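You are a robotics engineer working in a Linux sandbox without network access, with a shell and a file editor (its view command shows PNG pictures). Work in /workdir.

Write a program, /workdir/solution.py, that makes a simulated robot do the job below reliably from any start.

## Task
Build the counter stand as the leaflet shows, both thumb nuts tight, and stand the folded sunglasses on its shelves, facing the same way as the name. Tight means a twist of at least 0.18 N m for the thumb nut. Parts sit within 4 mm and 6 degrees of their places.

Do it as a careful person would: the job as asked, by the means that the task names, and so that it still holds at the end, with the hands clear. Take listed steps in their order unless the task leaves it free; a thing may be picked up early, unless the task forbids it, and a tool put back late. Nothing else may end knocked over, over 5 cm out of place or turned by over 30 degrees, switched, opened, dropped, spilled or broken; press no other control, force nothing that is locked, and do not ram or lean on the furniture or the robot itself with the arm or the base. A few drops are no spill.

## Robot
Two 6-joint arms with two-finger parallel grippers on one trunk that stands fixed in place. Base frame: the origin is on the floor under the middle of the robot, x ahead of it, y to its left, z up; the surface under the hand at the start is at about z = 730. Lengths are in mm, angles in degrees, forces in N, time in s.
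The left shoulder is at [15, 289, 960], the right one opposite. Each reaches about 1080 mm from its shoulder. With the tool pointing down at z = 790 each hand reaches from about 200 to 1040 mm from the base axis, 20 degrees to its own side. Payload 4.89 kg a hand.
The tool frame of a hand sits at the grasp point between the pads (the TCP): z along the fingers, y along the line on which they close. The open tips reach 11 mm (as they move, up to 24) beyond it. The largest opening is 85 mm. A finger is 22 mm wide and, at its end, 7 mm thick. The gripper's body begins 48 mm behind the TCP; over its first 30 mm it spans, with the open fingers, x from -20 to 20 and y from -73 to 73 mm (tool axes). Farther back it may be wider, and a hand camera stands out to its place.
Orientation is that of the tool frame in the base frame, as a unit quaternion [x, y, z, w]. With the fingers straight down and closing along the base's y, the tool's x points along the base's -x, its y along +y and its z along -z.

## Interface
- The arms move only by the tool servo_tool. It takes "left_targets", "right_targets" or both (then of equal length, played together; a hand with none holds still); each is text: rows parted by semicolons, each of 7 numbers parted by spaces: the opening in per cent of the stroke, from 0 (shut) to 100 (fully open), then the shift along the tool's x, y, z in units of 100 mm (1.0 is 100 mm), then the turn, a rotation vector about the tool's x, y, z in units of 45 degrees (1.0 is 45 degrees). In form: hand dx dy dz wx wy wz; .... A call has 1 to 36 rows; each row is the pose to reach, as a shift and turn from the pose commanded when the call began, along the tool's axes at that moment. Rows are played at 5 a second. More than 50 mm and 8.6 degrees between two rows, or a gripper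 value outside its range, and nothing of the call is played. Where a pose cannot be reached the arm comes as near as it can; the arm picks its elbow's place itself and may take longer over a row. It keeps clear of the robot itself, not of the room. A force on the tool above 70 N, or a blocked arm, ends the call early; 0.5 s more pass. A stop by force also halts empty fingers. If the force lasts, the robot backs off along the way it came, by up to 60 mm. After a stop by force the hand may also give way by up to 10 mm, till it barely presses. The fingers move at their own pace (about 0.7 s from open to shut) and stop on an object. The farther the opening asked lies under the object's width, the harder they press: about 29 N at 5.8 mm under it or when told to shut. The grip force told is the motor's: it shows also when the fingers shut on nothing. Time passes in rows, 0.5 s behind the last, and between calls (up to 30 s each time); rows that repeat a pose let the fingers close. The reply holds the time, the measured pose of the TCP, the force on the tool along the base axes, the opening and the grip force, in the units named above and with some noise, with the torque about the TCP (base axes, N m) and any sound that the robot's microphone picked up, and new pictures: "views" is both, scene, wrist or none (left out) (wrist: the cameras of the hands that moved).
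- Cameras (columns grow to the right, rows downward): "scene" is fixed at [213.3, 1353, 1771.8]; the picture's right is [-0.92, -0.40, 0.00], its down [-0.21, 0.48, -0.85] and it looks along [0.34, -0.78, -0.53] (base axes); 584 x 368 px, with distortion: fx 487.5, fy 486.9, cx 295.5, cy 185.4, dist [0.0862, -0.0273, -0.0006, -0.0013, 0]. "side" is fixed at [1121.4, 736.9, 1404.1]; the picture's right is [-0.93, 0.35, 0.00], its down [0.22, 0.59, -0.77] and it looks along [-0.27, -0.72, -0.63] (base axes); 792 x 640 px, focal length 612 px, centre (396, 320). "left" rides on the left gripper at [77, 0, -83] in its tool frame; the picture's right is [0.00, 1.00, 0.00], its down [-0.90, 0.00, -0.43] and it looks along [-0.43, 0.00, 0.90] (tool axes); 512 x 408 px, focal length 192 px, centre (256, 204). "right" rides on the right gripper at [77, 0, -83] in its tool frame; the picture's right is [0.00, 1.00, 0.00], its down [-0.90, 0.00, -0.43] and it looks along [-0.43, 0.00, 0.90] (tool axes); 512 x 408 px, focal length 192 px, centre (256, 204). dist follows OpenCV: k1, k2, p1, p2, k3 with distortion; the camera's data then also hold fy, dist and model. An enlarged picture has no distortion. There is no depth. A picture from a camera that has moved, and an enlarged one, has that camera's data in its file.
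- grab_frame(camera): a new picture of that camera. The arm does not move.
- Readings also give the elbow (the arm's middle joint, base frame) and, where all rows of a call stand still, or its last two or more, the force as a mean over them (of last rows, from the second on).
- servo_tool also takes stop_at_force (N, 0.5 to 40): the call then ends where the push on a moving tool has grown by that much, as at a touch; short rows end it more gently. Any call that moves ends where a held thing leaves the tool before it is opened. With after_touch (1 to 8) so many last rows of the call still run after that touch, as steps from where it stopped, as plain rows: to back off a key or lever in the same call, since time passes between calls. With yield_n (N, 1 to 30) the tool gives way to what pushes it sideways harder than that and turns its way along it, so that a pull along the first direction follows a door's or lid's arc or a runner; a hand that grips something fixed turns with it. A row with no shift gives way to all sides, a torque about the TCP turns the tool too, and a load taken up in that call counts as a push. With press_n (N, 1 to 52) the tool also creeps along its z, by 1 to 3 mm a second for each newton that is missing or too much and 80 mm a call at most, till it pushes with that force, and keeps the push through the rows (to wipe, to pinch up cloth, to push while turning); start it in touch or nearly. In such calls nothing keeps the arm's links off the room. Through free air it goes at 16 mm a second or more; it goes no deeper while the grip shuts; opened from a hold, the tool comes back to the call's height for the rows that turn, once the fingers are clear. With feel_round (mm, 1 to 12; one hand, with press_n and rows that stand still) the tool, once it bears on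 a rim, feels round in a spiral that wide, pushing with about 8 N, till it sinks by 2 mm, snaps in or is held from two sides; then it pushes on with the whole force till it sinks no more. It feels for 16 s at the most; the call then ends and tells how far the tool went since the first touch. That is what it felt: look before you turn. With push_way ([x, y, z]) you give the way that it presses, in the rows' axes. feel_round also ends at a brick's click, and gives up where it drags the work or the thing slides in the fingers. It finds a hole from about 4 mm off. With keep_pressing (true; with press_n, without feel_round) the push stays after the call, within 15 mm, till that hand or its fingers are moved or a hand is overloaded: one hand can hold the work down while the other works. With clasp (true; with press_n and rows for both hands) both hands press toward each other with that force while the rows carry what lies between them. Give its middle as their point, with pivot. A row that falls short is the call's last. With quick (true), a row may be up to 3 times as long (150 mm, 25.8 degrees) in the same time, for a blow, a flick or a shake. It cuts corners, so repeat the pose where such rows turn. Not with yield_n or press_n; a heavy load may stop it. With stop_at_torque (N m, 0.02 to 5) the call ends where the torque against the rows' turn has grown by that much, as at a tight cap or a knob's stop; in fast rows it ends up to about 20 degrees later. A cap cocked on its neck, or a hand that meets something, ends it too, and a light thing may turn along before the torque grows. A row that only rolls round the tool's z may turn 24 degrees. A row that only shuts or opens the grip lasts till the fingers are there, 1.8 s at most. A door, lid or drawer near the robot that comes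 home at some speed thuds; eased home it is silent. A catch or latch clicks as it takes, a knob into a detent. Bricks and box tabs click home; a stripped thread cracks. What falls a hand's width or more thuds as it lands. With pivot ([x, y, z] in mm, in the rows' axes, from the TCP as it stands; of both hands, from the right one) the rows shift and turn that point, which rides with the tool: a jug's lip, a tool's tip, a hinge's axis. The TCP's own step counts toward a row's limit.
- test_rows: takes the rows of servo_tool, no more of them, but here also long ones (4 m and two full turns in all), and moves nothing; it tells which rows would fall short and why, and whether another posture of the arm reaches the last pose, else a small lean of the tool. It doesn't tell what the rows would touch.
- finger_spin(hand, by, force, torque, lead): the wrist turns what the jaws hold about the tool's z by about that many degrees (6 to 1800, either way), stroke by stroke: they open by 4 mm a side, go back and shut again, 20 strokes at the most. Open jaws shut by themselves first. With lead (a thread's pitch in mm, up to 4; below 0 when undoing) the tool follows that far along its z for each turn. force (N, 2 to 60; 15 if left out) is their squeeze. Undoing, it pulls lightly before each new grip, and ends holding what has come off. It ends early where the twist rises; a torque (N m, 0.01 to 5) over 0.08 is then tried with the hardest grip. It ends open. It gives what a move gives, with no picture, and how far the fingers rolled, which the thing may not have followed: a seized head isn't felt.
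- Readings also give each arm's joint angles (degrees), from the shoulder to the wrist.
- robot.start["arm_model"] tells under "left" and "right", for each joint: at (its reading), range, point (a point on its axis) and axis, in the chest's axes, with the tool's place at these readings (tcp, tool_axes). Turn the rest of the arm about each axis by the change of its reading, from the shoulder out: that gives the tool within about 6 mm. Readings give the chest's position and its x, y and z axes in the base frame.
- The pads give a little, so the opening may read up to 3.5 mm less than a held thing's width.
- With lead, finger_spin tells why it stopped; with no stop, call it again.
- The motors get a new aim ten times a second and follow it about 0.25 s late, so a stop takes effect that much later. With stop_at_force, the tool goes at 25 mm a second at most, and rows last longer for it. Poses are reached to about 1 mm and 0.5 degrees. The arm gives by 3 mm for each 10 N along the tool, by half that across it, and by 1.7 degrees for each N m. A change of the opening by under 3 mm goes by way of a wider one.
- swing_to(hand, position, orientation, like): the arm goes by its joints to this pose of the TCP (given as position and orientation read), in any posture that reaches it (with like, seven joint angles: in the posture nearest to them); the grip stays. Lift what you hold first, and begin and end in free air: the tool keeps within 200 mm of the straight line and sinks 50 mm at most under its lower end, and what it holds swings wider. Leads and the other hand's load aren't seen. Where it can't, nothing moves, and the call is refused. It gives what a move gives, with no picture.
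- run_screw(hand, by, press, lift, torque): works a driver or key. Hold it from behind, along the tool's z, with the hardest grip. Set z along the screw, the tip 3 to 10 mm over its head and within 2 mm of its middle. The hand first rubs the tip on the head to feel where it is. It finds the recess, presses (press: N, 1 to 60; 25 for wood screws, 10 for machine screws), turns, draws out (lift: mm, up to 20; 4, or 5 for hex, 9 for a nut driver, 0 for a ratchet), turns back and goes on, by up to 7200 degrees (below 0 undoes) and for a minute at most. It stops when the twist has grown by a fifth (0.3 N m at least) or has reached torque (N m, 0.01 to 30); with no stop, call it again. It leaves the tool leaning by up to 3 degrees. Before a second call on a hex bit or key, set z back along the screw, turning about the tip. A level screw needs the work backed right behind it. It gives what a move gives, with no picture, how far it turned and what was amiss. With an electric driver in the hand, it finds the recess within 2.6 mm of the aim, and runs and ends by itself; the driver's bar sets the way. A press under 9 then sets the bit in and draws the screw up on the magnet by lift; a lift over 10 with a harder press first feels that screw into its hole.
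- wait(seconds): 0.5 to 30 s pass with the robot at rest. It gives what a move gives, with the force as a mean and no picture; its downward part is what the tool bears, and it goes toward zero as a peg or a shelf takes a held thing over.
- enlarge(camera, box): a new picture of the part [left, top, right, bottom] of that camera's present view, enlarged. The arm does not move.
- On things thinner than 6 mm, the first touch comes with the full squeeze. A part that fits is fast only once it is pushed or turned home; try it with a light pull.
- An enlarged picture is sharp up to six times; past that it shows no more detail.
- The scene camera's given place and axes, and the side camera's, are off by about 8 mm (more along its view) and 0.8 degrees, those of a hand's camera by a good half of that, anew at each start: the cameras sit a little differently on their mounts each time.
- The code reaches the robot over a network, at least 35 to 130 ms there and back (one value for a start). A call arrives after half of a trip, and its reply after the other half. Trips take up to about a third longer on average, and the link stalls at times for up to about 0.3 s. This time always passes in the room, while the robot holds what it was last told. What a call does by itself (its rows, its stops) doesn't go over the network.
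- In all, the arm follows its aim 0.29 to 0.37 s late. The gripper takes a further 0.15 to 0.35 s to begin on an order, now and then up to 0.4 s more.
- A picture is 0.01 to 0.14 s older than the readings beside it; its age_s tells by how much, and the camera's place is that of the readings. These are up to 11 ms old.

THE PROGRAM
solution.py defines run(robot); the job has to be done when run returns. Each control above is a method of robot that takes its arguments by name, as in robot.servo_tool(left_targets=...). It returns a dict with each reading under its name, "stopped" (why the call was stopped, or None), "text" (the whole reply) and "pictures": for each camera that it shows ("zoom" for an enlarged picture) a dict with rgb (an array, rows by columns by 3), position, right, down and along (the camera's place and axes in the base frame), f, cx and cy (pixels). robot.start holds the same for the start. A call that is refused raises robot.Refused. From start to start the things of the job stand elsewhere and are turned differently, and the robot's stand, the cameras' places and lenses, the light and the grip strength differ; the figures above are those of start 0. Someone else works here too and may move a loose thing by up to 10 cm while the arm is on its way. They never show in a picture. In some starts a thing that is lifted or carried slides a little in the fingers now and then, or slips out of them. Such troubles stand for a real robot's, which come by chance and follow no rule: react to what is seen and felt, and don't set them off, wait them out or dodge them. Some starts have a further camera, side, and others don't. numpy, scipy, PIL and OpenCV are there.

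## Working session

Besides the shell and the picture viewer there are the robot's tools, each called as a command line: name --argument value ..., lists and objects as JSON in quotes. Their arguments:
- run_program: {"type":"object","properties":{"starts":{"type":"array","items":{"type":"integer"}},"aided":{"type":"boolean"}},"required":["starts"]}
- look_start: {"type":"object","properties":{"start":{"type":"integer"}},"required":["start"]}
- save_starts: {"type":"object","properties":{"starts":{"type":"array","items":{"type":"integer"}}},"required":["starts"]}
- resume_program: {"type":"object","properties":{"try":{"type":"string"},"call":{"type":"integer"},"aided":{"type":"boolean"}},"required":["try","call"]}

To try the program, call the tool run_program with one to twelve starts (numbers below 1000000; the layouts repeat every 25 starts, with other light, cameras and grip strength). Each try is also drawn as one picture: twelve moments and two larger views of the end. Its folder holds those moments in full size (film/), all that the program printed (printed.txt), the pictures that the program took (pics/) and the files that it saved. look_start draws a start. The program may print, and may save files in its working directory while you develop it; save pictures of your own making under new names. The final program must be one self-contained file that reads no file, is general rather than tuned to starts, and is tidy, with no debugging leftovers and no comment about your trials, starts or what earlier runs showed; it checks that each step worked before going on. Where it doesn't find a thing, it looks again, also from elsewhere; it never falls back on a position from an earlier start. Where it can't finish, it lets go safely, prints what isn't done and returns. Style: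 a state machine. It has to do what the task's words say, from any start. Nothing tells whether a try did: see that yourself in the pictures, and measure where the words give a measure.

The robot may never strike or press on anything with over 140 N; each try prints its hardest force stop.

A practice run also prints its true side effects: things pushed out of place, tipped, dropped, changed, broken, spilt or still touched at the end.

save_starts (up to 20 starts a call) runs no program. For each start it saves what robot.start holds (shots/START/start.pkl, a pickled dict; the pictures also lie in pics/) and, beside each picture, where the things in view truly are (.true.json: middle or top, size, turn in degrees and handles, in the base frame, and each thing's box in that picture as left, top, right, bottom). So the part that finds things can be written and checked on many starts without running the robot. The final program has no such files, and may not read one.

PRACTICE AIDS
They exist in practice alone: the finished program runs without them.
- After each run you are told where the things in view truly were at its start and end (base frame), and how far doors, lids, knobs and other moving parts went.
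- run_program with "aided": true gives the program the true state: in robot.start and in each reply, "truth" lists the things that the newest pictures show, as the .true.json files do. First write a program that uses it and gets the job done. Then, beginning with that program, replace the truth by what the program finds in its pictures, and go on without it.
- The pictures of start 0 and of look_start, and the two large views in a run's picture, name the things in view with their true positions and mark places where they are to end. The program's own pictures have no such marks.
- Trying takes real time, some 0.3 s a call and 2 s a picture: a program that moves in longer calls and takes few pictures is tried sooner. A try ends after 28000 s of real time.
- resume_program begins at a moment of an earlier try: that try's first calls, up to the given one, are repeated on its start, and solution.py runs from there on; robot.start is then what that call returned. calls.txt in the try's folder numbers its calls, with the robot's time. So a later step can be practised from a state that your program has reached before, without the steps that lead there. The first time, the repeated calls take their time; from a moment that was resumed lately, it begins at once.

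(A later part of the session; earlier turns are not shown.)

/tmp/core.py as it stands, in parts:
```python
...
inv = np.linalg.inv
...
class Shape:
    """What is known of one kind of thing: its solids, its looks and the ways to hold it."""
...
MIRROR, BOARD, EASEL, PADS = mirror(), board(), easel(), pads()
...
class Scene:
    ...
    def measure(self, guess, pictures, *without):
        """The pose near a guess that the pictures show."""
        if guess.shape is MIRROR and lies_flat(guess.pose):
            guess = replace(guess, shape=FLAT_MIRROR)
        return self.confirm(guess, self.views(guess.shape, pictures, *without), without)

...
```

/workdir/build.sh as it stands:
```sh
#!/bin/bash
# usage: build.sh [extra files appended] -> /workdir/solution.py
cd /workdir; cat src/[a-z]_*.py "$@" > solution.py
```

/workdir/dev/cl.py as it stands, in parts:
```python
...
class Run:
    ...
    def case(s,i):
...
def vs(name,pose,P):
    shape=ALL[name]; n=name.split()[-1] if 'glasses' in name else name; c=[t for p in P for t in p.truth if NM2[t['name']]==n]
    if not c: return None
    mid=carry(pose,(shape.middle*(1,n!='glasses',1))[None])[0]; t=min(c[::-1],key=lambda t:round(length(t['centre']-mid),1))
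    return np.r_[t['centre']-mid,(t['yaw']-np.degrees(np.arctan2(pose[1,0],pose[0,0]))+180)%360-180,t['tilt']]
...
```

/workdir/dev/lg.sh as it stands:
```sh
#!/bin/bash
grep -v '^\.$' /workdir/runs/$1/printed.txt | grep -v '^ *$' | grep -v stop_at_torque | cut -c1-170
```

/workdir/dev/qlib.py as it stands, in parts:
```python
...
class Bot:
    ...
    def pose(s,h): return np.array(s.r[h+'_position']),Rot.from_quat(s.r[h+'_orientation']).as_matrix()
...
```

```bash
cd /workdir && dev/lg.sh 021_start7 | awk '/1088 MOUNT mirror/{f=1} f' | cut -c1-170 | head -16;  dev/lg.sh 021_start7 | awk '/1301 RECOVER/{f=1} f' | cut -c1-170 | head -16; python dev/cl.py 021_start7 '[112,113,114,115]' .62 4 0
```

```text
1088 MOUNT mirror
     #114 measure mirror q0.91 a0.54 s1.25 shift [-1.2  1.5  0.5] [-1.4  0.1 -1.1] | true [-1.8  2.  -0.2] yaw 178 tilt 0
     #115 measure mirror q0.90 a0.54 s1.25 shift [-1.2  1.5  0.5] [-1.4  0.1 -1.1] | true [-1.8  2.  -0.1] yaw 178 tilt 0
     #116 measure upright q0.92 a0.71 s0.21 shift [-0.  -0.1 -0. ] [ 0.2 -0.  -0. ] | true [ 0.7 -0.1 -0.2] yaw -0 tilt 0
     #117 measure upright q0.95 a0.80 s0.81 shift [-0.4  0.7 -0.1] [ 0.2  0.1 -1.4] | true [ 0.3 -0.  -0.1] yaw 2 tilt 0
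       > the force on the tool changed by as much as was  at [  1.3  -0.5 149.4] 0 F [0.3 0.4 0.3] tz 0.01 w 4.3 27.2 {'stop_at_force': 5}
       > - at [  1.2   0.6 147.7] 0 F [-0.3  0.6  6.6] tz -0.04 w 4.3 27.4 {'press_n': 8}
       > the force on the tool changed by as much as was  at [ -1.2  -1.  147.8] 0 F [-0.1  0.5  0.8] tz 0.01 w 4.3 27.3 {'stop_at_force': 5}
       > - at [ -0.5  -1.1 145.9] 0 F [-0.6  1.   6.3] tz -0.02 w 4.3 27.8 {'press_n': 8}
       > the force on the tool changed by as much as was  at [  3.1  -1.2 146. ] 0 F [-0.1  0.4 -0.2] tz 0.04 w 4.3 26.7 {'stop_at_force': 5}
       > - at [  2.2  -0.3 145.1] 0 F [0.  0.4 5.7] tz -0.02 w 4.3 27.1 {'press_n': 8}
       > the force on the tool changed by as much as was  at [ -1.7   0.4 144.7] 0 F [-0.1  0.3  0.2] tz -0.02 w 4.3 27.4 {'stop_at_force': 5}
       > - at [ -1.4   0.9 141.1] 0 F [-0.2  0.5  4.9] tz 0.0 w 4.3 27.4 {'press_n': 8}
       > - at [ -1.5   0.6 140. ] 0 F [0.4 0.8 6.9] tz -0.03 w 4.3 27.4 {'press_n': 8}
       > the force on the tool changed by as much as was  at [  3.    0.6 141.2] 0 F [ 0.5 -0.6  1.4] tz 0.0 w 4.3 27.3 {'stop_at_force': 5}
       > - at [  2.6   1.8 139.9] -0 F [0.1 0.4 6.3] tz -0.03 w 4.3 27.7 {'press_n': 8}
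1301 RECOVER mirror
     plan mirror left seat 9.8 spot (0, 0, 116) w 4 skew 0 lean 45 cpu 1
1305 MOUNT mirror
     #118 measure mirror q0.77 a0.49 s1.18 shift [ 3.8 -0.4 -1.1] [  0.2 -19.2   0.4] | true [-1.7  0.9 -0.2] yaw 179 tilt 20
     #119 measure mirror q0.83 a0.50 s1.22 shift [ 4.1  0.3 -1.2] [  0.1 -19.5  -0.2] | true [-2.2  0.8 -0.2] yaw 178 tilt 20
mount: the mirror has shifted in the hand
1314 RECOVER mirror
1321 PUT_BACK mirror
put_back: the left arm can't reach the pose
1321 RECOVER mirror
1321 PUT_BACK mirror
put_back: the left arm can't reach the pose
1321 RECOVER mirror
1321 PUT_BACK mirror
put_back: the left arm can't reach the pose
1321 RECOVER mirror
import 1.7
```

View /tmp/m.png

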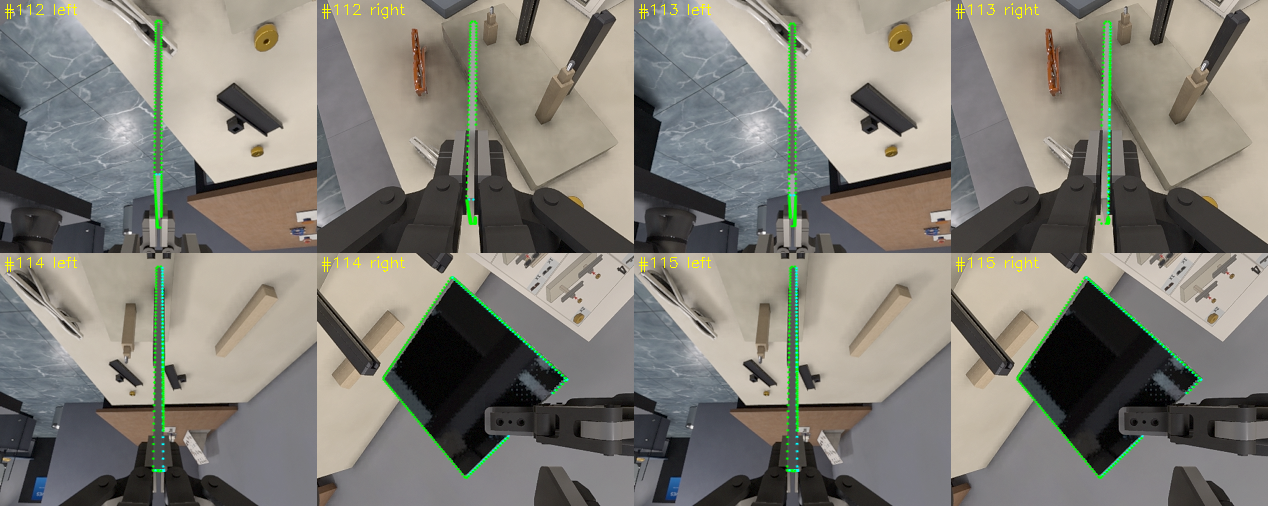

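```bash
cd /workdir && for r in runs/018_* runs/020_* runs/021_*; do dev/lg.sh ${r#runs/} | awk -v r=${r#runs/} '/^ *[0-9]+ [A-Z_]+ /{s=$2} s=="MOUNT" && /measure mirror/{n++; if(n%2) print r, $0}' | sed 's/measure mirror//' | tr -s ' '; done; dev/lg.sh 021_start0 | awk '/MOUNT long post/{f=1} f' | cut -c1-150 | grep -v "press_n" | head -34
```

```text
018_start32 #92 q0.87 a0.33 s1.57 shift [ 0.7 -0.2 -0. ] [ 0.5 1. -0.5] | true [-0.6 -0.1 0.2] yaw -0 tilt 1
018_start33 #92 q0.84 a0.24 s1.62 shift [0.5 0.4 1.6] [ 0. 1.5 -0.2] | true [ 0.5 0.1 -0.6] yaw -0 tilt 1
018_start35 #91 q0.81 a0.31 s1.64 shift [-0.7 -0.1 0.4] [-0.3 0.8 0.3] | true [-0.6 -0.2 -0.3] yaw 0 tilt 1
018_start35 #98 q0.83 a0.32 s1.62 shift [ 5.8 -0.4 -1.3] [ 0.3 -0.8 0.2] | true [ 0.1 0.8 -0.4] yaw 0 tilt 1
018_start42 #90 q0.83 a0.34 s1.55 shift [ 0.2 -0.1 -0.5] [ 0.6 0.1 -0.1] | true [-0.1 0.6 0.6] yaw -0 tilt 1
018_start44 #96 q0.85 a0.34 s1.67 shift [-0.6 0.3 -0.6] [-0.5 0.2 0. ] | true [-0.2 -0.1 -0.9] yaw -0 tilt 0
018_start45 #96 q0.77 a0.25 s1.60 shift [ 0.8 -0.3 0.4] [ 0. 0. -0.1] | true [-0.3 1.5 -0.4] yaw -0 tilt 0
018_start46 #98 q0.82 a0.26 s1.61 shift [-0.1 0.6 0.3] [ 0.2 0.1 -0.7] | true [-0.1 0.2 0. ] yaw -0 tilt 0
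018_start47 #98 q0.93 a0.36 s1.62 shift [ 0.2 -0.1 0.1] [ 0.3 -0.4 0.1] | true [-0.4 -0.3 0.2] yaw -0 tilt 1
018_start48 #91 q0.73 a0.30 s1.62 shift [0. 0.1 2. ] [ 0.4 0.5 -0.3] | true [-0.4 0.4 -0.8] yaw -0 tilt 0
018_start49 #87 q0.76 a0.22 s1.38 shift [-0.7 -0.2 0.6] [ 0.7 -0.1 0.3] | true [-0.3 -0.3 0.5] yaw 180 tilt 0
020_start50 #90 q0.80 a0.33 s0.94 shift [ 2.3 0.7 -1. ] [ 0.8 -1.1 1.3] | true [-2.2 -0.5 0.4] yaw -179 tilt 0
020_start57 #90 q0.84 a0.43 s0.91 shift [1.2 0.1 2. ] [ 0.4 0.6 -0.2] | true [-0.2 0.1 0.3] yaw -0 tilt 1
020_start60 #91 q0.79 a0.40 s1.30 shift [-0.9 -0.5 -0.1] [0.2 0.1 0.6] | true [ 0.8 0. -0.1] yaw 0 tilt 0
020_start68 #98 q0.72 a0.34 s1.13 shift [-1.3 -0.2 0.7] [ 0.4 0.1 -0. ] | true [-0.9 -1.6 -0.7] yaw 0 tilt 0
020_start73 #99 q0.79 a0.40 s1.19 shift [ 0.7 -0.2 -0.3] [ 1.3 0.9 -0.2] | true [-1.2 0.6 1. ] yaw 0 tilt 0
021_start43 #114 q0.82 a0.47 s0.90 shift [ 0.9 -0.3 0.4] [ 1.1 0.7 -0.5] | true [-1.5 0.1 0.7] yaw 0 tilt 0
021_start7 #114 q0.91 a0.54 s1.25 shift [-1.2 1.5 0.5] [-1.4 0.1 -1.1] | true [-1.8 2. -0.2] yaw 178 tilt 0
021_start7 #118 q0.77 a0.49 s1.18 shift [ 3.8 -0.4 -1.1] [ 0.2 -19.2 0.4] | true [-1.7 0.9 -0.2] yaw 179 tilt 20
 220 MOUNT long post
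     #42 measure long post q0.96 a0.81 s1.62 shift [ 0.2 -0.1  0.1] [-0.6 -0.4 -0.6] | true [0.  0.1 0.7] yaw -91 tilt 0
     #43 measure long post q0.96 a0.81 s1.62 shift [ 0.3 -0.1  0.1] [-0.6 -0.4 -0.5] | true [0.  0.1 0.7] yaw -91 tilt 0
     #44 measure foot q0.97 a0.67 s1.23 shift [ 0.1  0.6 -0.4] [ 0.   0.  -0.1] | true [ 0.3 -0.4  0.3] yaw -0 tilt 0
       > the force on the tool changed by as much as was  at [ 1.1  0.9 26.1] -0 F [0.6 0.  0.2] tz -0.02 w 11.0 28.5 {'stop_at_force': 5}
       > the force on the tool changed by as much as was  at [ 1.6  1.5 26. ] -0 F [-0.1 -0.1  0.8] tz -0.01 w 10.7 29.2 {'stop_at_force': 5}
       > the force on the tool changed by as much as was  at [-1.6  0.2 26. ] 0 F [0.4 0.6 0.3] tz 0.02 w 10.7 28.9 {'stop_at_force': 5}
       > the force on the tool changed by as much as was  at [ 2.1  0.8 26.1] -0 F [-0.5 -1.4  0.9] tz 0.02 w 10.7 29.1 {'stop_at_force': 5}
       > the force on the tool changed by as much as was  at [-1.1 -1.4 26.2] -0 F [-1.   0.5  0.3] tz 0.04 w 11.4 29.2 {'stop_at_force': 5}
       > the force on the tool changed by as much as was  at [-0.5  2.3 26.5] -0 F [ 0.7 -0.2  1.2] tz -0.03 w 11.2 29.0 {'stop_at_force': 5}
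       > the force on the tool changed by as much as was  at [ 1.1 -1.7 26.2] -0 F [-0.7  0.1  0.9] tz 0.02 w 11.3 28.6 {'stop_at_force': 5}
       > the force on the tool changed by as much as was  at [ 3.4  1.9 26.2] -0 F [ 0.6 -1.7  0.2] tz 0.04 w 11.2 28.5 {'stop_at_force': 5}
       > the force on the tool changed by as much as was  at [-3.  -0.6 28.1] 0 F [ 0.1  0.6 -3.8] tz 0.04 w 11.3 28.3 {'stop_at_force': 5}
       > the force on the tool changed by as much as was  at [ 1.2  3.8 29. ] 0 F [ 1.6 -0.3 -2.6] tz 0.03 w 11.3 28.8 {'stop_at_force': 5}
       > the force on the tool changed by as much as was  at [-2.7  2.  26.5] -0 F [ 1.   0.6 -2.5] tz 0.09 w 11.3 28.9 {'stop_at_force': 5}
       > the force on the tool changed by as much as was  at [ 3.2 -1.1 26.4] -0 F [-0.7 -0.8  0.5] tz 0.05 w 11.2 29.0 {'stop_at_force': 5}
       > the force on the tool changed by as much as was  at [-1.3 -2.3 26.5] -0 F [-0.6  1.3  0.5] tz -0.01 w 11.2 29.0 {'stop_at_force': 5}
       > the force on the tool changed by as much as was  at [ 2.7  2.8 26.4] -0 F [0.8 0.5 2.2] tz 0.06 w 11.1 28.3 {'stop_at_force': 5}
       > the force on the tool changed by as much as was  at [-3.1  0.5 29.8] 0 F [-0.4  1.1 -1.3] tz 0.01 w 10.7 28.9 {'stop_at_force': 5}
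       > the force on the tool changed by as much as was  at [ 4.5  0.6 26.6] 0 F [-0.9 -0.5  0.1] tz 0.05 w 11.0 28.9 {'stop_at_force': 5}
       > the force on the tool changed by as much as was  at [-3.2 -2.1 29.9] 0 F [-1.6  1.  -1.9] tz 0.0 w 11.2 28.8 {'stop_at_force': 5}
       > the force on the tool changed by as much as was  at [-1.1  3.5 27.3] 0 F [ 0.7  1.1 -1.7] tz 0.08 w 11.2 28.8 {'stop_at_force': 5}
       > the force on the tool changed by as much as was  at [ 1.1 -2.7 26.9] -0 F [-2.1  1.5  2. ] tz 0.04 w 11.2 28.9 {'stop_at_force': 5}
mount: the long post does not go into its place
 390 RECOVER long post
     plan long post right seat 0.0 spot (0, 0, 111) w 18 skew 0 lean 15 cpu 0
 394 MOUNT long post
     #45 measure long post q0.77 a0.52 s1.45 shift [ 1.  -0.2 -0.1] [-0.5 -1.2 -0. ] | true [ -0.2   0.2 -28.6] yaw -91 tilt 1
     #46 measure long post q0.88 a0.82 s1.42 shift [ 6.1  0.  20.4] [-0.6 -1.3  0.2] | true [-0.3  0.1 -7.5] yaw -91 tilt 1
mount: the long post has shifted in the hand
 402 RECOVER long post
     plan long post right seat 0.3 spot (0, 0, 111) w 18 skew 0 lean 13 cpu 0
 407 MOUNT long post
     #47 measure long post q0.98 a0.86 s1.58 shift [1.4 0.3 7.4] [0.2 0.2 0. ] | true [ 0.2 -0.3 -0.1] yaw -90 tilt 1
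```

```bash
cd /workdir && for r in 11 0 43; do echo == $r; dev/lg.sh 021_start$r | awk '/SEARCH mirror/{f=1} f' | grep -v "measure foot\|measure block\|^\.\.\." | sed 's/ mirror//' | tr -s ' ' | cut -c1-130 | head -32; done
```

```text
== 11
 392 SEARCH
 #63 measure q0.32 a0.22 s1.23 shift [-0. -0.6 0. ] [ 2.4 -0.3 0.1] | true [ 88.9 -198.7 -45.9] yaw 60 tilt 78
 #64 find q0.89 a0.39 s2.49 at [870.5 51.5 766.6] up [ 0.2 1. -0.2] | true [-1.3 0.7 2.8] yaw -180 tilt 78
 #65 measure q0.80 a0.42 s4.54 shift [-0.3 0.4 0. ] [-0. -0. 0.2] | true [-1. 0.3 2.8] yaw 180 tilt 78
 #66 find q0.93 a0.67 s0.29 at [792.5 141.5 732. ] up [0. 1. 0.] | true [111.7 22. 23. ] yaw -52 tilt 78
the is out of reach where it was seen
 456 SEARCH
 #69 measure q0.93 a0.38 s2.62 shift [-0.2 -0.1 -0. ] [0. 0. 0.2] | true [-0.8 0.4 2.8] yaw 180 tilt 78
 #70 find q0.79 a0.52 s0.42 at [669.2 159.6 790.1] up [-0.7 -0.7 0.2] | true [244.1 3. -48.2] yaw 125 tilt 78
 #71 measure q0.22 a-0.40 s2.78 shift [-0.1 0.1 -0. ] [-0. -0. -0.2] | true [244.2 2.9 -48.2] yaw 126 tilt 78
 #72 find q0.72 a0.46 s0.65 at [795. 9.2 732. ] up [0. 1. 0.] | true [124.4 25.2 23. ] yaw 128 tilt 78
the is out of reach where it was seen
 548 SEARCH
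 #75 measure q1.00 a0.85 s0.08 shift [ 0.1 -0.1 0. ] [-0. -0. -0.2] | true [124.3 25.3 23. ] yaw 129 tilt 78
 #76 find q0.92 a0.65 s0.38 at [707.5 282. 758. ] up [0. 1. 0.] | true [ 141.6 -166.8 -3. ] yaw -121 tilt 78
 #77 measure q0.24 a-0.00 s2.91 shift [-2.4 0.7 0. ] [-0. 0. -0.] | true [ 144. -167.4 -3. ] yaw -121 tilt 78
 #78 find q0.00 a0.00 s0.00 at [0. 0. 0.] up [0. 0. 1.] | true [912. 99. 690.] yaw -45 tilt 78
 #81 measure q0.34 a-0.03 s3.13 shift [-0.2 0.1 0. ] [0. 0. 0.] | true [ 141.8 -166.8 -3. ] yaw -121 tilt 78
 #82 find q0.91 a0.77 s0.45 at [ 883.6 -136.2 732. ] up [0. 1. 0.] | true [ 93. 242.7 23. ] yaw 38 tilt 78
 #83 measure q0.89 a0.78 s0.49 shift [ 0.2 -0. 0. ] [ 0. 0. -0.1] | true [ 92.8 242.8 23. ] yaw 38 tilt 78
 #84 find q0.90 a0.80 s0.49 at [804.6 -73.5 732. ] up [0. 1. 0.] | true [ 99.9 237. 23. ] yaw -52 tilt 78
 750 GIVE_UP
 750 RECOVER
Not done:
t=750 done 11/12 rss 281 cpu 369
385 DROP at [891.6 177.9 900.2]
387 mount heard: thud
387 mount: the slipped out of the hand
387 recover
392 search
456 search
548 search
== 0
 567 SEARCH
 #67 measure q0.34 a-0.45 s1.02 shift [-0. -0.7 0.6] [ 3.7 0. -0. ] | true [-132.5 -108.3 -88.6] yaw -78 tilt 80
 #68 find q0.72 a0.03 s0.58 at [710.2 110.7 814.5] up [-1. 0. 0.] | true [-117. -313.5 -71.5] yaw -11 tilt 80
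 #71 measure q0.23 a-0.39 s2.48 shift [-0. 1. -0.3] [-3.9 -0.2 0.3] | true [-124.5 -110.8 -87.7] yaw -78 tilt 80
 #72 find q0.64 a0.62 s4.53 at [ 650.5 -263.6 732. ] up [0. 1. 0.] | true [-0.5 1.1 11. ] yaw -180 tilt 80
 #73 measure q0.50 a0.54 s3.96 shift [ 0.9 -0.6 0. ] [-0. 0. 0.9] | true [-1.4 1.6 11. ] yaw 179 tilt 80
 #74 find q0.60 a0.52 s3.58 at [ 730.9 -204.3 728.6] up [0. 1. 0.1] | true [-8.4 -0.9 10.5] yaw 89 tilt 80
the is out of reach where it was seen
 700 SEARCH
 #77 measure q0.61 a0.78 s2.28 shift [1. 0.7 0. ] [ 0. -0. 0.2] | true [-2.4 1. 11. ] yaw 179 tilt 80
 #78 find q0.00 a0.00 s0.00 at [0. 0. 0.] up [0. 0. 1.] | true [ 658. -198. 678.] yaw -7 tilt 80
 #79 measure q0.61 a0.66 s4.29 shift [-0.2 -0.5 0. ] [-0. -0. -0.1] | true [-2.2 1.5 11. ] yaw 179 tilt 80
 #80 find q0.61 a0.66 s4.32 at [ 653.3 -264.3 732. ] up [0. 1. 0.] | true [-2.3 1.7 11. ] yaw 179 tilt 80
the is out of reach where it was seen
 790 SEARCH
 #83 measure q0.67 a0.78 s2.28 shift [0. 0.6 0. ] [ 0. -0. -0.2] | true [-2.3 1.1 11. ] yaw 179 tilt 80
 #84 find q0.00 a0.00 s0.00 at [0. 0. 0.] up [0. 0. 1.] | true [ 658. -198. 678.] yaw -7 tilt 80
 #85 measure q0.62 a0.67 s4.28 shift [-0. -0.4 0. ] [-0. 0. 0.] | true [-2.3 1.4 11. ] yaw 179 tilt 80
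 #86 find q0.65 a0.57 s3.90 at [ 731.2 -201.8 728.1] up [-0.1 1. -0. ] | true [-8.7 -4.2 15. ] yaw 90 tilt 80
 881 GIVE_UP
 881 RECOVER
Not done:
t=881 done 11/12 rss 268 cpu 361
390 mount: the long post does not go into its place
390 recover long post
402 mount: the long post has shifted in the hand
402 recover long post
561 DROP at [781.6 -18. 957.4]
562 mount heard: thud
562 mount: the slipped out of the hand
562 recover
563 recover heard: thud
== 43
 714 SEARCH
 #90 measure q0.41 a-0.07 s0.58 shift [ 0. -0.2 -0.5] [ 1.5 -0.2 0.5] | true [-336.6 36.3 -68.4] yaw -55 tilt 90
 #91 find q0.88 a0.75 s2.38 at [593.1 330.2 732. ] up [0. 1. 0.] | true [0.5 0.8 0. ] yaw -180 tilt 90
 #92 measure q0.77 a0.71 s4.91 shift [0.1 0.3 0. ] [ 0. -0. 0.] | true [0.4 0.4 0. ] yaw -180 tilt 90
 #93 find q0.66 a0.71 s4.93 at [593.8 330.8 732. ] up [0. 1. 0.] | true [-0.2 0.1 0. ] yaw -180 tilt 90
 plan left slide 4.8 spot (0, 0, 0) w 45 skew 0 lean 0 cpu 1
 773 SLIDE
 > the force on the tool changed by as much as was F [ 0.1 -0.2 -0.5] tz -0.01 w 45.0 0.2 {'stop_at_force': 5}
 > - F [ 0. -0.2 10.8] tz -0.14 w 45.6 1.3 {'press_n': 10}
 820 SEARCH
 #96 measure q0.28 a0.15 s2.77 shift [-0.2 -0.3 0. ] [0. 0. 0.5] | true [5.2 0.7 0. ] yaw -61 tilt 90
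 #97 find q0.95 a0.59 s2.77 at [591.8 329.7 732. ] up [0. 1. 0.] | true [-0. 0.3 0. ] yaw -180 tilt 90
 #98 measure q0.79 a0.64 s5.32 shift [-0. 0.1 0. ] [ 0. -0. -0.1] | true [-0. 0.2 0. ] yaw -180 tilt 90
 #99 find q0.79 a0.64 s5.32 at [591.9 329.9 732. ] up [0. 1. 0.] | true [0. 0.2 0. ] yaw -180 tilt 90
 plan left slide 5.2 spot (0, 0, 0) w 45 skew 0 lean 0 cpu 1
 875 SLIDE
 > the force on the tool changed by as much as was F [-0.6 -0.7 0.6] tz -0.04 w 45.4 0.6 {'stop_at_force': 5}
 > - F [-0.2 0. 9.3] tz -0.16 w 45.9 2.3 {'press_n': 10}
 923 SEARCH
 #102 measure q0.12 a0.05 s2.77 shift [ 1. -0.4 0. ] [ 0. 0. -0.1] | true [47. 23.6 0. ] yaw -17 tilt 90
 #103 find q0.75 a0.69 s2.71 at [602.7 314.2 732. ] up [0. 1. 0.] | true [1.1 0.6 0. ] yaw 180 tilt 90
 #104 measure q0.76 a0.68 s5.25 shift [0.1 0.2 0. ] [-0. -0. 0.1] | true [1. 0.4 0. ] yaw 180 tilt 90
 #105 find q0.77 a0.68 s5.25 at [602.7 314.3 732. ] up [0. 1. 0.] | true [1.1 0.4 0. ] yaw 180 tilt 90
 plan left slide 47.1 spot (0, 0, 0) w 45 skew 0 lean 0 cpu 1
 980 SLIDE
 > the force on the tool changed by as much as was F [ 0. -0.9 0.2] tz -0.01 w 45.0 0.1 {'stop_at_force': 5}
 > - F [-0.2 0.6 11.6] tz 0.0 w 45.6 2.2 {'press_n': 10}
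1028 SEARCH
 #108 measure q0.75 a0.53 s2.77 shift [1.9 2.7 0. ] [ 0. 0. -2.5] | true [ 0.1 -0.4 0. ] yaw -1 tilt 90
 #109 find q0.77 a0.53 s2.77 at [684.9 295.7 732. ] up [0. 1. 0.] | true [ 0. -0.8 0. ] yaw -0 tilt 90
 #110 measure q0.76 a0.55 s5.31 shift [ 0.3 -1.1 0. ] [ 0. 0. -0.4] | true [-0.2 0.7 0. ] yaw -0 tilt 90
 #111 find q0.77 a0.54 s5.31 at [555.3 300.6 732. ] up [0. 1. 0.] | true [-0.2 0.7 0. ] yaw 180 tilt 90
```

```bash
cd /workdir && ./build.sh && cat > dev/t14.py <<'E'
from cl import *
import glob
PLAIN=Shape(MIRROR.solids,None)
for r in sorted(glob.glob('/workdir/runs/018_start*')+glob.glob('/workdir/runs/02[01]_start*')):
    run=r.split('/')[-1]
    try: R=Run(run)
    except Exception: continue
    I=[i for i,c in enumerate(R.C) if c['shape']=='mirror' and c['kind']=='measure' and c['state']=='mount'][:1]
    for i in I:
        S,g,P,wo=R.case(i); s=run[1:3]+run[9:].rjust(3)
        for sh,k in((MIRROR,1),(PLAIN,1),(MIRROR,(1,.4,1,.3,1,.3)),(PLAIN,(1,.4,1,.3,1,.3))):
            f=S.measure(replace(g,shape=sh,doubt=g.doubt*k),P,*wo); e=vs('mirror',f.pose,P); d=inv(g.pivot)@f.pose@inv(g.pose)@g.pivot
            s+=' | q%.2f a%.2f %4.1f %4.1f %2.0f'%(f.quality,f.agreement,e[0],e[1],(e[3]+90)%180-90)
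        print(s,flush=True)
E
python dev/t14.py
```

```text
import 2.4
18 32 | q0.87 a0.36 -0.6 -0.1 -0 | q0.87 a0.33 -0.6 -0.1 -0 | q0.89 a0.36 -0.2 -0.2 -0 | q0.89 a0.33 -0.2 -0.2 -0
18 33 | q0.84 a0.35  0.5  0.1 -0 | q0.84 a0.24  0.5  0.1 -0 | q0.83 a0.35  0.4  0.0 -0 | q0.82 a0.24  0.4  0.0 -0
18 35 | q0.81 a0.43 -0.5 -0.2  0 | q0.81 a0.31 -0.6 -0.2  0 | q0.83 a0.47 -0.5 -0.2  0 | q0.83 a0.31 -0.4 -0.1  0
18 42 | q0.83 a0.42 -0.1  0.6 -0 | q0.83 a0.34 -0.1  0.6 -0 | q0.89 a0.47 -0.1  0.4 -0 | q0.89 a0.35 -0.1  0.4 -0
18 44 | q0.86 a0.46 -0.1 -0.1 -0 | q0.85 a0.34 -0.2 -0.1 -0 | q0.91 a0.48  0.2 -0.0 -0 | q0.90 a0.34  0.2 -0.0 -0
18 45 | q0.77 a0.39 -2.2  1.6 -0 | q0.77 a0.25 -0.3  1.5 -0 | q0.86 a0.40 -0.3 -0.3 -0 | q0.86 a0.28 -0.3 -0.3 -0
18 46 | q0.82 a0.35 -0.1  0.2 -0 | q0.82 a0.26 -0.1  0.2 -0 | q0.86 a0.35  0.0 -0.0 -0 | q0.86 a0.25  0.0 -0.0 -0
18 47 | q0.91 a0.57 -0.3 -0.3 -0 | q0.93 a0.36 -0.4 -0.3 -0 | q0.94 a0.59 -0.2 -0.3 -0 | q0.95 a0.36 -0.2 -0.3 -0
18 48 | q0.72 a0.39 -0.4  0.5  0 | q0.73 a0.30 -0.4  0.4 -0 | q0.73 a0.41 -0.5  0.5  0 | q0.73 a0.30 -0.5  0.5  0
18 49 | q0.75 a0.41 -0.3 -0.3 -0 | q0.76 a0.22 -0.3 -0.3 -0 | q0.80 a0.42  0.1  0.1 -0 | q0.80 a0.23  0.1  0.1 -0
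20 50 | q0.80 a0.33 -2.2 -0.5  1 | q0.70 a0.23 -0.7 -1.0 -1 | q0.76 a0.29 -0.2  0.2 -1 | q0.76 a0.21 -0.2  0.2 -1
20 57 | q0.84 a0.43 -0.2  0.1 -0 | q0.81 a0.34 -0.7  0.2  0 | q0.85 a0.43 -0.1  0.1 -0 | q0.84 a0.34 -0.1  0.1 -0
20 60 | q0.79 a0.40  0.8  0.0  0 | q0.83 a0.32 -0.6  0.1 -1 | q0.82 a0.40  0.5 -0.1  0 | q0.81 a0.26  0.6 -0.1  0
20 68 | q0.72 a0.34 -0.9 -1.6  0 | q0.83 a0.28 -0.6 -1.6  0 | q0.83 a0.36 -0.6 -1.6 -0 | q0.84 a0.28 -0.5 -1.6 -0
20 73 | q0.79 a0.40 -1.2  0.6  0 | q0.79 a0.29 -1.2  0.6  0 | q0.72 a0.41  0.0  1.4  0 | q0.72 a0.30 -0.0  1.4  0
21 43 | q0.82 a0.47 -1.5  0.1  0 | q0.82 a0.35 -1.5  0.1  0 | q0.88 a0.47 -0.7 -0.0 -0 | q0.88 a0.35 -0.7 -0.0 -0
21  7 | q0.91 a0.54 -1.8  2.0 -2 | q0.85 a0.37 -0.8  0.6 -1 | q0.82 a0.48 -0.1  2.0 -1 | q0.89 a0.36 -0.4  0.2 -1
```

```bash
cd /workdir && ls && wc -l src/* && cat build.sh && cat src/a_geometry.py src/b_arm.py
```

```text
build.sh
dev
pics
runs
shots
solution.py
src
start0
summ.py
summ.txt
   153 src/a_geometry.py
   113 src/b_arm.py
   350 src/c_parts.py
   590 src/d_vision.py
   342 src/e_plan.py
   257 src/f_cell.py
   368 src/g_job.py
  2173 total
#!/bin/bash
# usage: build.sh [extra files appended] -> /workdir/solution.py
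cd /workdir; cat src/[a-z]_*.py "$@" > solution.py
"""Builds the counter stand and stands the sunglasses on it.

Lengths are in mm, angles in degrees, forces in N. A frame is a 4 x 4 matrix; a box is the
matrix that maps the cube [-1, 1]^3 onto it. Leading array axes broadcast throughout.
"""
import copy
import functools
import itertools
from dataclasses import dataclass, field, replace

import cv2
import numpy as np
from scipy.spatial import ConvexHull
from scipy.spatial.transform import Rotation

# ---------------------------------------------------------------------------- geometry

X, Y, Z = np.eye(3)
CUBE = np.array(list(itertools.product((-1.0, 1.0), repeat=3)))
inv = np.linalg.inv


def frame(place=(0, 0, 0), turn=(0, 0, 0)):
    """Frames from places and rotation vectors."""
    place, turn = np.broadcast_arrays(np.asarray(place, float), np.asarray(turn, float))
    axes = Rotation.from_rotvec(np.radians(turn).reshape(-1, 3)).as_matrix()
    out = np.zeros(place.shape[:-1] + (4, 4))
    out[..., :3, :3] = axes.reshape(place.shape[:-1] + (3, 3))
    out[..., :3, 3] = place
    out[..., 3, 3] = 1
    return out


def about(axis, angles):
    return frame(turn=np.multiply.outer(angles, axis))


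def along(axis, lengths):
    return frame(np.multiply.outer(lengths, axis))


def frame_of_axes(place, x, y, z):
    out = frame(place)
    out[:3, :3] = Rotation.from_matrix(np.column_stack([x, y, z])).as_matrix()
    return out


def place_of(frames):
    return frames[..., :3, 3]


def turn_of(frames):
    vectors = Rotation.from_matrix(frames[..., :3, :3].reshape(-1, 3, 3)).as_rotvec()
    return np.degrees(vectors).reshape(frames.shape[:-2] + (3,))


def length(vectors):
    return np.linalg.norm(vectors, axis=-1)


def unit(vectors):
    return vectors / np.maximum(length(vectors), 1e-9)[..., None]


def apart(a, b):
    """Distance and angle between frames."""
    step = inv(a) @ b
    return length(place_of(step)), length(turn_of(step))


def close(a, b, distance, angle):
    return np.all(np.less(apart(a, b), (distance, angle)))


def blend(a, b, shares):
    """Frames on the straight way from a to b."""
    step = inv(a) @ b
    return a @ frame(np.multiply.outer(shares, place_of(step)), np.multiply.outer(shares, turn_of(step)))


def carry(frames, points):
    """Points (n x 3) taken out of each of the frames."""
    return points @ np.swapaxes(frames[..., :3, :3], -1, -2) + frames[..., None, :3, 3]


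def box(*spans):
    """A box from its span along each axis: (low, high), or half its size about zero."""
    low, high = np.array([s if np.ndim(s) else (-s, s) for s in spans], float).T
    out = np.diag([*(high - low) / 2, 1.0])
    out[:3, 3] = (low + high) / 2
    return out


def bar(start, end, half_width, half_thickness):
    """A box between two points (y, z), half_width wide along x."""
    dy, dz = np.subtract(end, start)
    lie = frame((0, *start), X * np.degrees(np.arctan2(dz, dy)))
    return lie @ box(half_width, (0, np.hypot(dy, dz)), half_thickness)


def clearance(groups, obstacles, enough=30.0):
    """The least gap between each group of boxes and the obstacles, at most `enough`."""
    shape, groups = groups.shape[:-3], groups.reshape((-1,) + groups.shape[-3:])
    least = np.full(len(groups), float(enough))
    if not len(groups) or not len(obstacles):
        return least.reshape(shape)
    middle, extent = place_of(groups), np.abs(groups[..., :3, :3]).sum(-1) + enough
    for obstacle in obstacles:
        spread = np.abs(obstacle[:3, :3]).sum(-1)
        group, member = np.nonzero((np.abs(middle - obstacle[:3, 3]) < extent + spread).all(-1))
        if len(group):
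            np.minimum.at(least, group, gap(groups[group, member], obstacle))
    return least.reshape(shape)


def gap(boxes, other):
    """The gaps between boxes and one other box, by separating axes (below zero: overlap)."""
    half = length(other[:3, :3].T)
    axes = other[:3, :3] / half
    offset = (place_of(boxes) - other[:3, 3]) @ axes
    edges = np.swapaxes(boxes[:, :3, :3], 1, 2) @ axes
    own = unit(edges)
    fixed = np.broadcast_to(np.eye(3), own.shape)
    normals = np.concatenate([own, fixed, unit(np.cross(own[:, :, None], fixed[:, None])).reshape(-1, 9, 3)], 1)
    gaps = (np.abs(normals @ offset[..., None])[..., 0] - np.abs(normals) @ half
            - np.abs(normals @ np.swapaxes(edges, 1, 2)).sum(-1))
    return np.where(length(normals) > 0.5, gaps, -np.inf).max(1)


def first_hit(starts, rays, boxes):
    """After how many of its own lengths each ray meets a box (inf: never)."""
    nearest = np.full(np.broadcast_shapes(starts.shape, rays.shape)[:-1], np.inf)
    for inverse in inv(boxes):
        origin, way = carry(inverse, starts), rays @ inverse[:3, :3].T
        way = np.where(np.abs(way) < 1e-9, 1e-9, way)
        low, high = (-1 - origin) / way, (1 - origin) / way
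        enter, leave = np.maximum(np.minimum(low, high).max(-1), 0), np.maximum(low, high).min(-1)
        nearest = np.where(enter < leave, np.minimum(nearest, enter), nearest)
    return nearest


def hidden(eyes, points, boxes, slack=0.8):
    """Whether boxes lie between each eye and the points, ending over `slack` short of them."""
    rays = eyes[..., None, :] - points
    return first_hit(points + slack * unit(rays), rays, boxes) < 1


def grown(boxes, margin):
    out = boxes.copy()
    out[..., :3, :3] *= 1 + margin / np.linalg.norm(boxes[..., :3, :3], axis=-2, keepdims=True)
    return out


# ---------------------------------------------------------------------------- the arms

UPPER_ARM, FOREARM, WRIST_OFFSET, WRIST_LINK, HAND_LENGTH = 425.0, 392.0, 134.0, 100.0, 242.0
JOINT_LOW = np.array([-120, -70, 12, -55, 18, -170])
JOINT_HIGH = np.array([120, 105, 155, 262, 162, 170])
STROKE = 85.0
TABLE_HEIGHT = 730.0
CAMERA_MOUNT = frame_of_axes((77, 0, -83), Y, (-0.9027, 0, -0.4303), (-0.4303, 0, 0.9027))
TRUNK = box((-150, 150), 520, (0, 820))


def finger_reach(opening):
    """How far the finger tips stand beyond the TCP."""
    return np.sqrt(57.15 ** 2 - (opening / 2 - 5.5) ** 2) - 32.85


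@functools.cache
def gripper_boxes(opening):
    """The gripper in the tool frame; the two pads come first."""
    y, tip = opening / 2, finger_reach(opening)
    knuckle = (57 + 0.07 * opening, -63 - 0.28 * opening)
    finger = np.array([box(11, (y, y + 7), (tip - 38, tip)),
                       bar((y + 7, tip - 24), (y + 24, tip - 51), 13, 5),
                       box(14, (y + 1, y + 30), (tip - 57, tip - 40)),
                       bar((y + 25, tip - 51), knuckle, 14, 7),
                       bar((13, -77), (y + 7, tip - 46), 20, 6)])
    fingers = np.stack([finger, about(Z, 180) @ finger], 1).reshape(-1, 4, 4)
    body = [box(20, 63, (-92, -62)), box(31, 36, (-80, -60)), box(38, 42, (-150, -78)),
            box((-56, -30), 18, (-124, -84)), box((37, 75), 8, (-130, -102)), CAMERA_MOUNT @ box(15, 15, (-30, -3))]
    return np.concatenate([fingers, body])


class Arm:
    """One arm: its kinematics, its readings and the pose that it was last told.

    `load` is the thing in its hand, `grip` the grip meant for it and `hold` the tool's frame as seen in the thing's.
    `errors` are the shift and turn of its camera on the mount.
    """

    def __init__(self, name, start):
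        self.name = name
        self.side = 1 if name == "left" else -1
        chest = np.round(start["chest position"])
        self.base = chest + start["arm_model"][name]["point"][0]
        self.errors = np.zeros(6)
        self.table_tone = np.zeros(3, np.float32)
        self.landmarks = []
        self.load = self.grip = self.hold = None
        self.read(start)
        self.command = self.tool
        self.opening = STROKE

    def read(self, reply):
        def value(key):
            return np.array(reply[f"{self.name}_{key}"], float)

        self.tool = frame(value("position"), np.degrees(Rotation.from_quat(value("orientation")).as_rotvec()))
        self.joints = np.delete(value("joint angles"), 2)
        self.width, self.squeeze = float(value("gripper_width")), float(value("finger_force"))
        self.force, self.torque = value("force"), value("torque")

    @property
    def holding(self):
        return self.width > 1.5 and self.squeeze > 2.5

    def turn_load(self, turn):
        """Takes the load to be turned within its own outline."""
        self.hold, self.grip = inv(turn) @ self.hold, replace(self.grip, tool=inv(turn) @ self.grip.tool)

    def solve(self, tools):
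        """Joint angles for tool frames, and their distance from the limits (below zero: out of reach)."""
        x, z = tools[..., :3, 0], tools[..., :3, 2]
        wrist = place_of(tools) - HAND_LENGTH * z - self.base
        radius = np.maximum(length(wrist[..., :2]), WRIST_OFFSET + 1)
        heading = np.arctan2(wrist[..., 1], wrist[..., 0]) + self.side * np.arcsin(WRIST_OFFSET / radius)
        ahead = np.stack([np.cos(heading), np.sin(heading), 0 * heading], -1)
        bend = np.arccos(np.clip(-self.side * (z * np.cross(Z, ahead)).sum(-1), -1, 1))
        pitch = np.arctan2(-z[..., 2], (z * ahead).sum(-1))
        link = np.sin(pitch)[..., None] * ahead + np.cos(pitch)[..., None] * Z
        rest = wrist - WRIST_LINK * link
        out, up = (rest * ahead).sum(-1), rest[..., 2]
        cosine = (out ** 2 + up ** 2 - UPPER_ARM ** 2 - FOREARM ** 2) / (2 * UPPER_ARM * FOREARM)
        elbow = np.arccos(np.clip(cosine, -1, 1))
        shoulder = np.arctan2(out, up) - np.arctan2(FOREARM * np.sin(elbow), UPPER_ARM + FOREARM * np.cos(elbow))
        roll = np.arctan2(self.side * (np.cross(link, x) * z).sum(-1), -(link * x).sum(-1))
        joints = np.degrees(np.stack([-self.side * heading, shoulder, elbow,
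                                      shoulder + elbow + np.pi / 2 - pitch, bend, roll], -1))
        return joints, np.minimum(joints - JOINT_LOW, JOINT_HIGH - joints).min(-1)

    def links(self, joints):
        """The tool frames for joint angles, and the boxes of the arm's links."""
        q, s = np.moveaxis(joints, -1, 0), self.side
        upper = frame(self.base) @ about(Z, -s * q[0]) @ about(Y, q[1])
        fore = upper @ along(Z, UPPER_ARM) @ about(Y, q[2])
        wrist = fore @ along(Z, FOREARM) @ about(Y, 90 - q[3])
        hand = wrist @ frame((0, -s * WRIST_OFFSET, WRIST_LINK)) @ about(Z, s * (q[4] - 90)) @ about(Y, 90)
        tools = hand @ about(Z, -s * q[5]) @ along(Z, HAND_LENGTH)
        inward = along(Y, -s * WRIST_OFFSET)
        boxes = [upper @ inward @ box(62, 68, (-60, UPPER_ARM + 60)), fore @ box(62, 68, 62),
                 fore @ box(46, 52, (0, FOREARM + 46)), wrist @ box(46, 75, 46),
                 wrist @ inward @ box(44, 52, (-62, 60)), hand @ box(44, 44, (-62, 95))]
        return tools, np.stack(boxes, -3)

    def boxes(self, joints, hand_boxes):
        """The boxes of the arm's links and of what rides on its tool frame."""
        tools, links = self.links(joints)
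        return np.concatenate([links, tools[..., None, :, :] @ hand_boxes], -3)

    def body(self):
        """The boxes of the arm and its gripper as they stand."""
        return self.boxes(self.solve(self.tool)[0], gripper_boxes(min(round(self.width), STROKE)))
```

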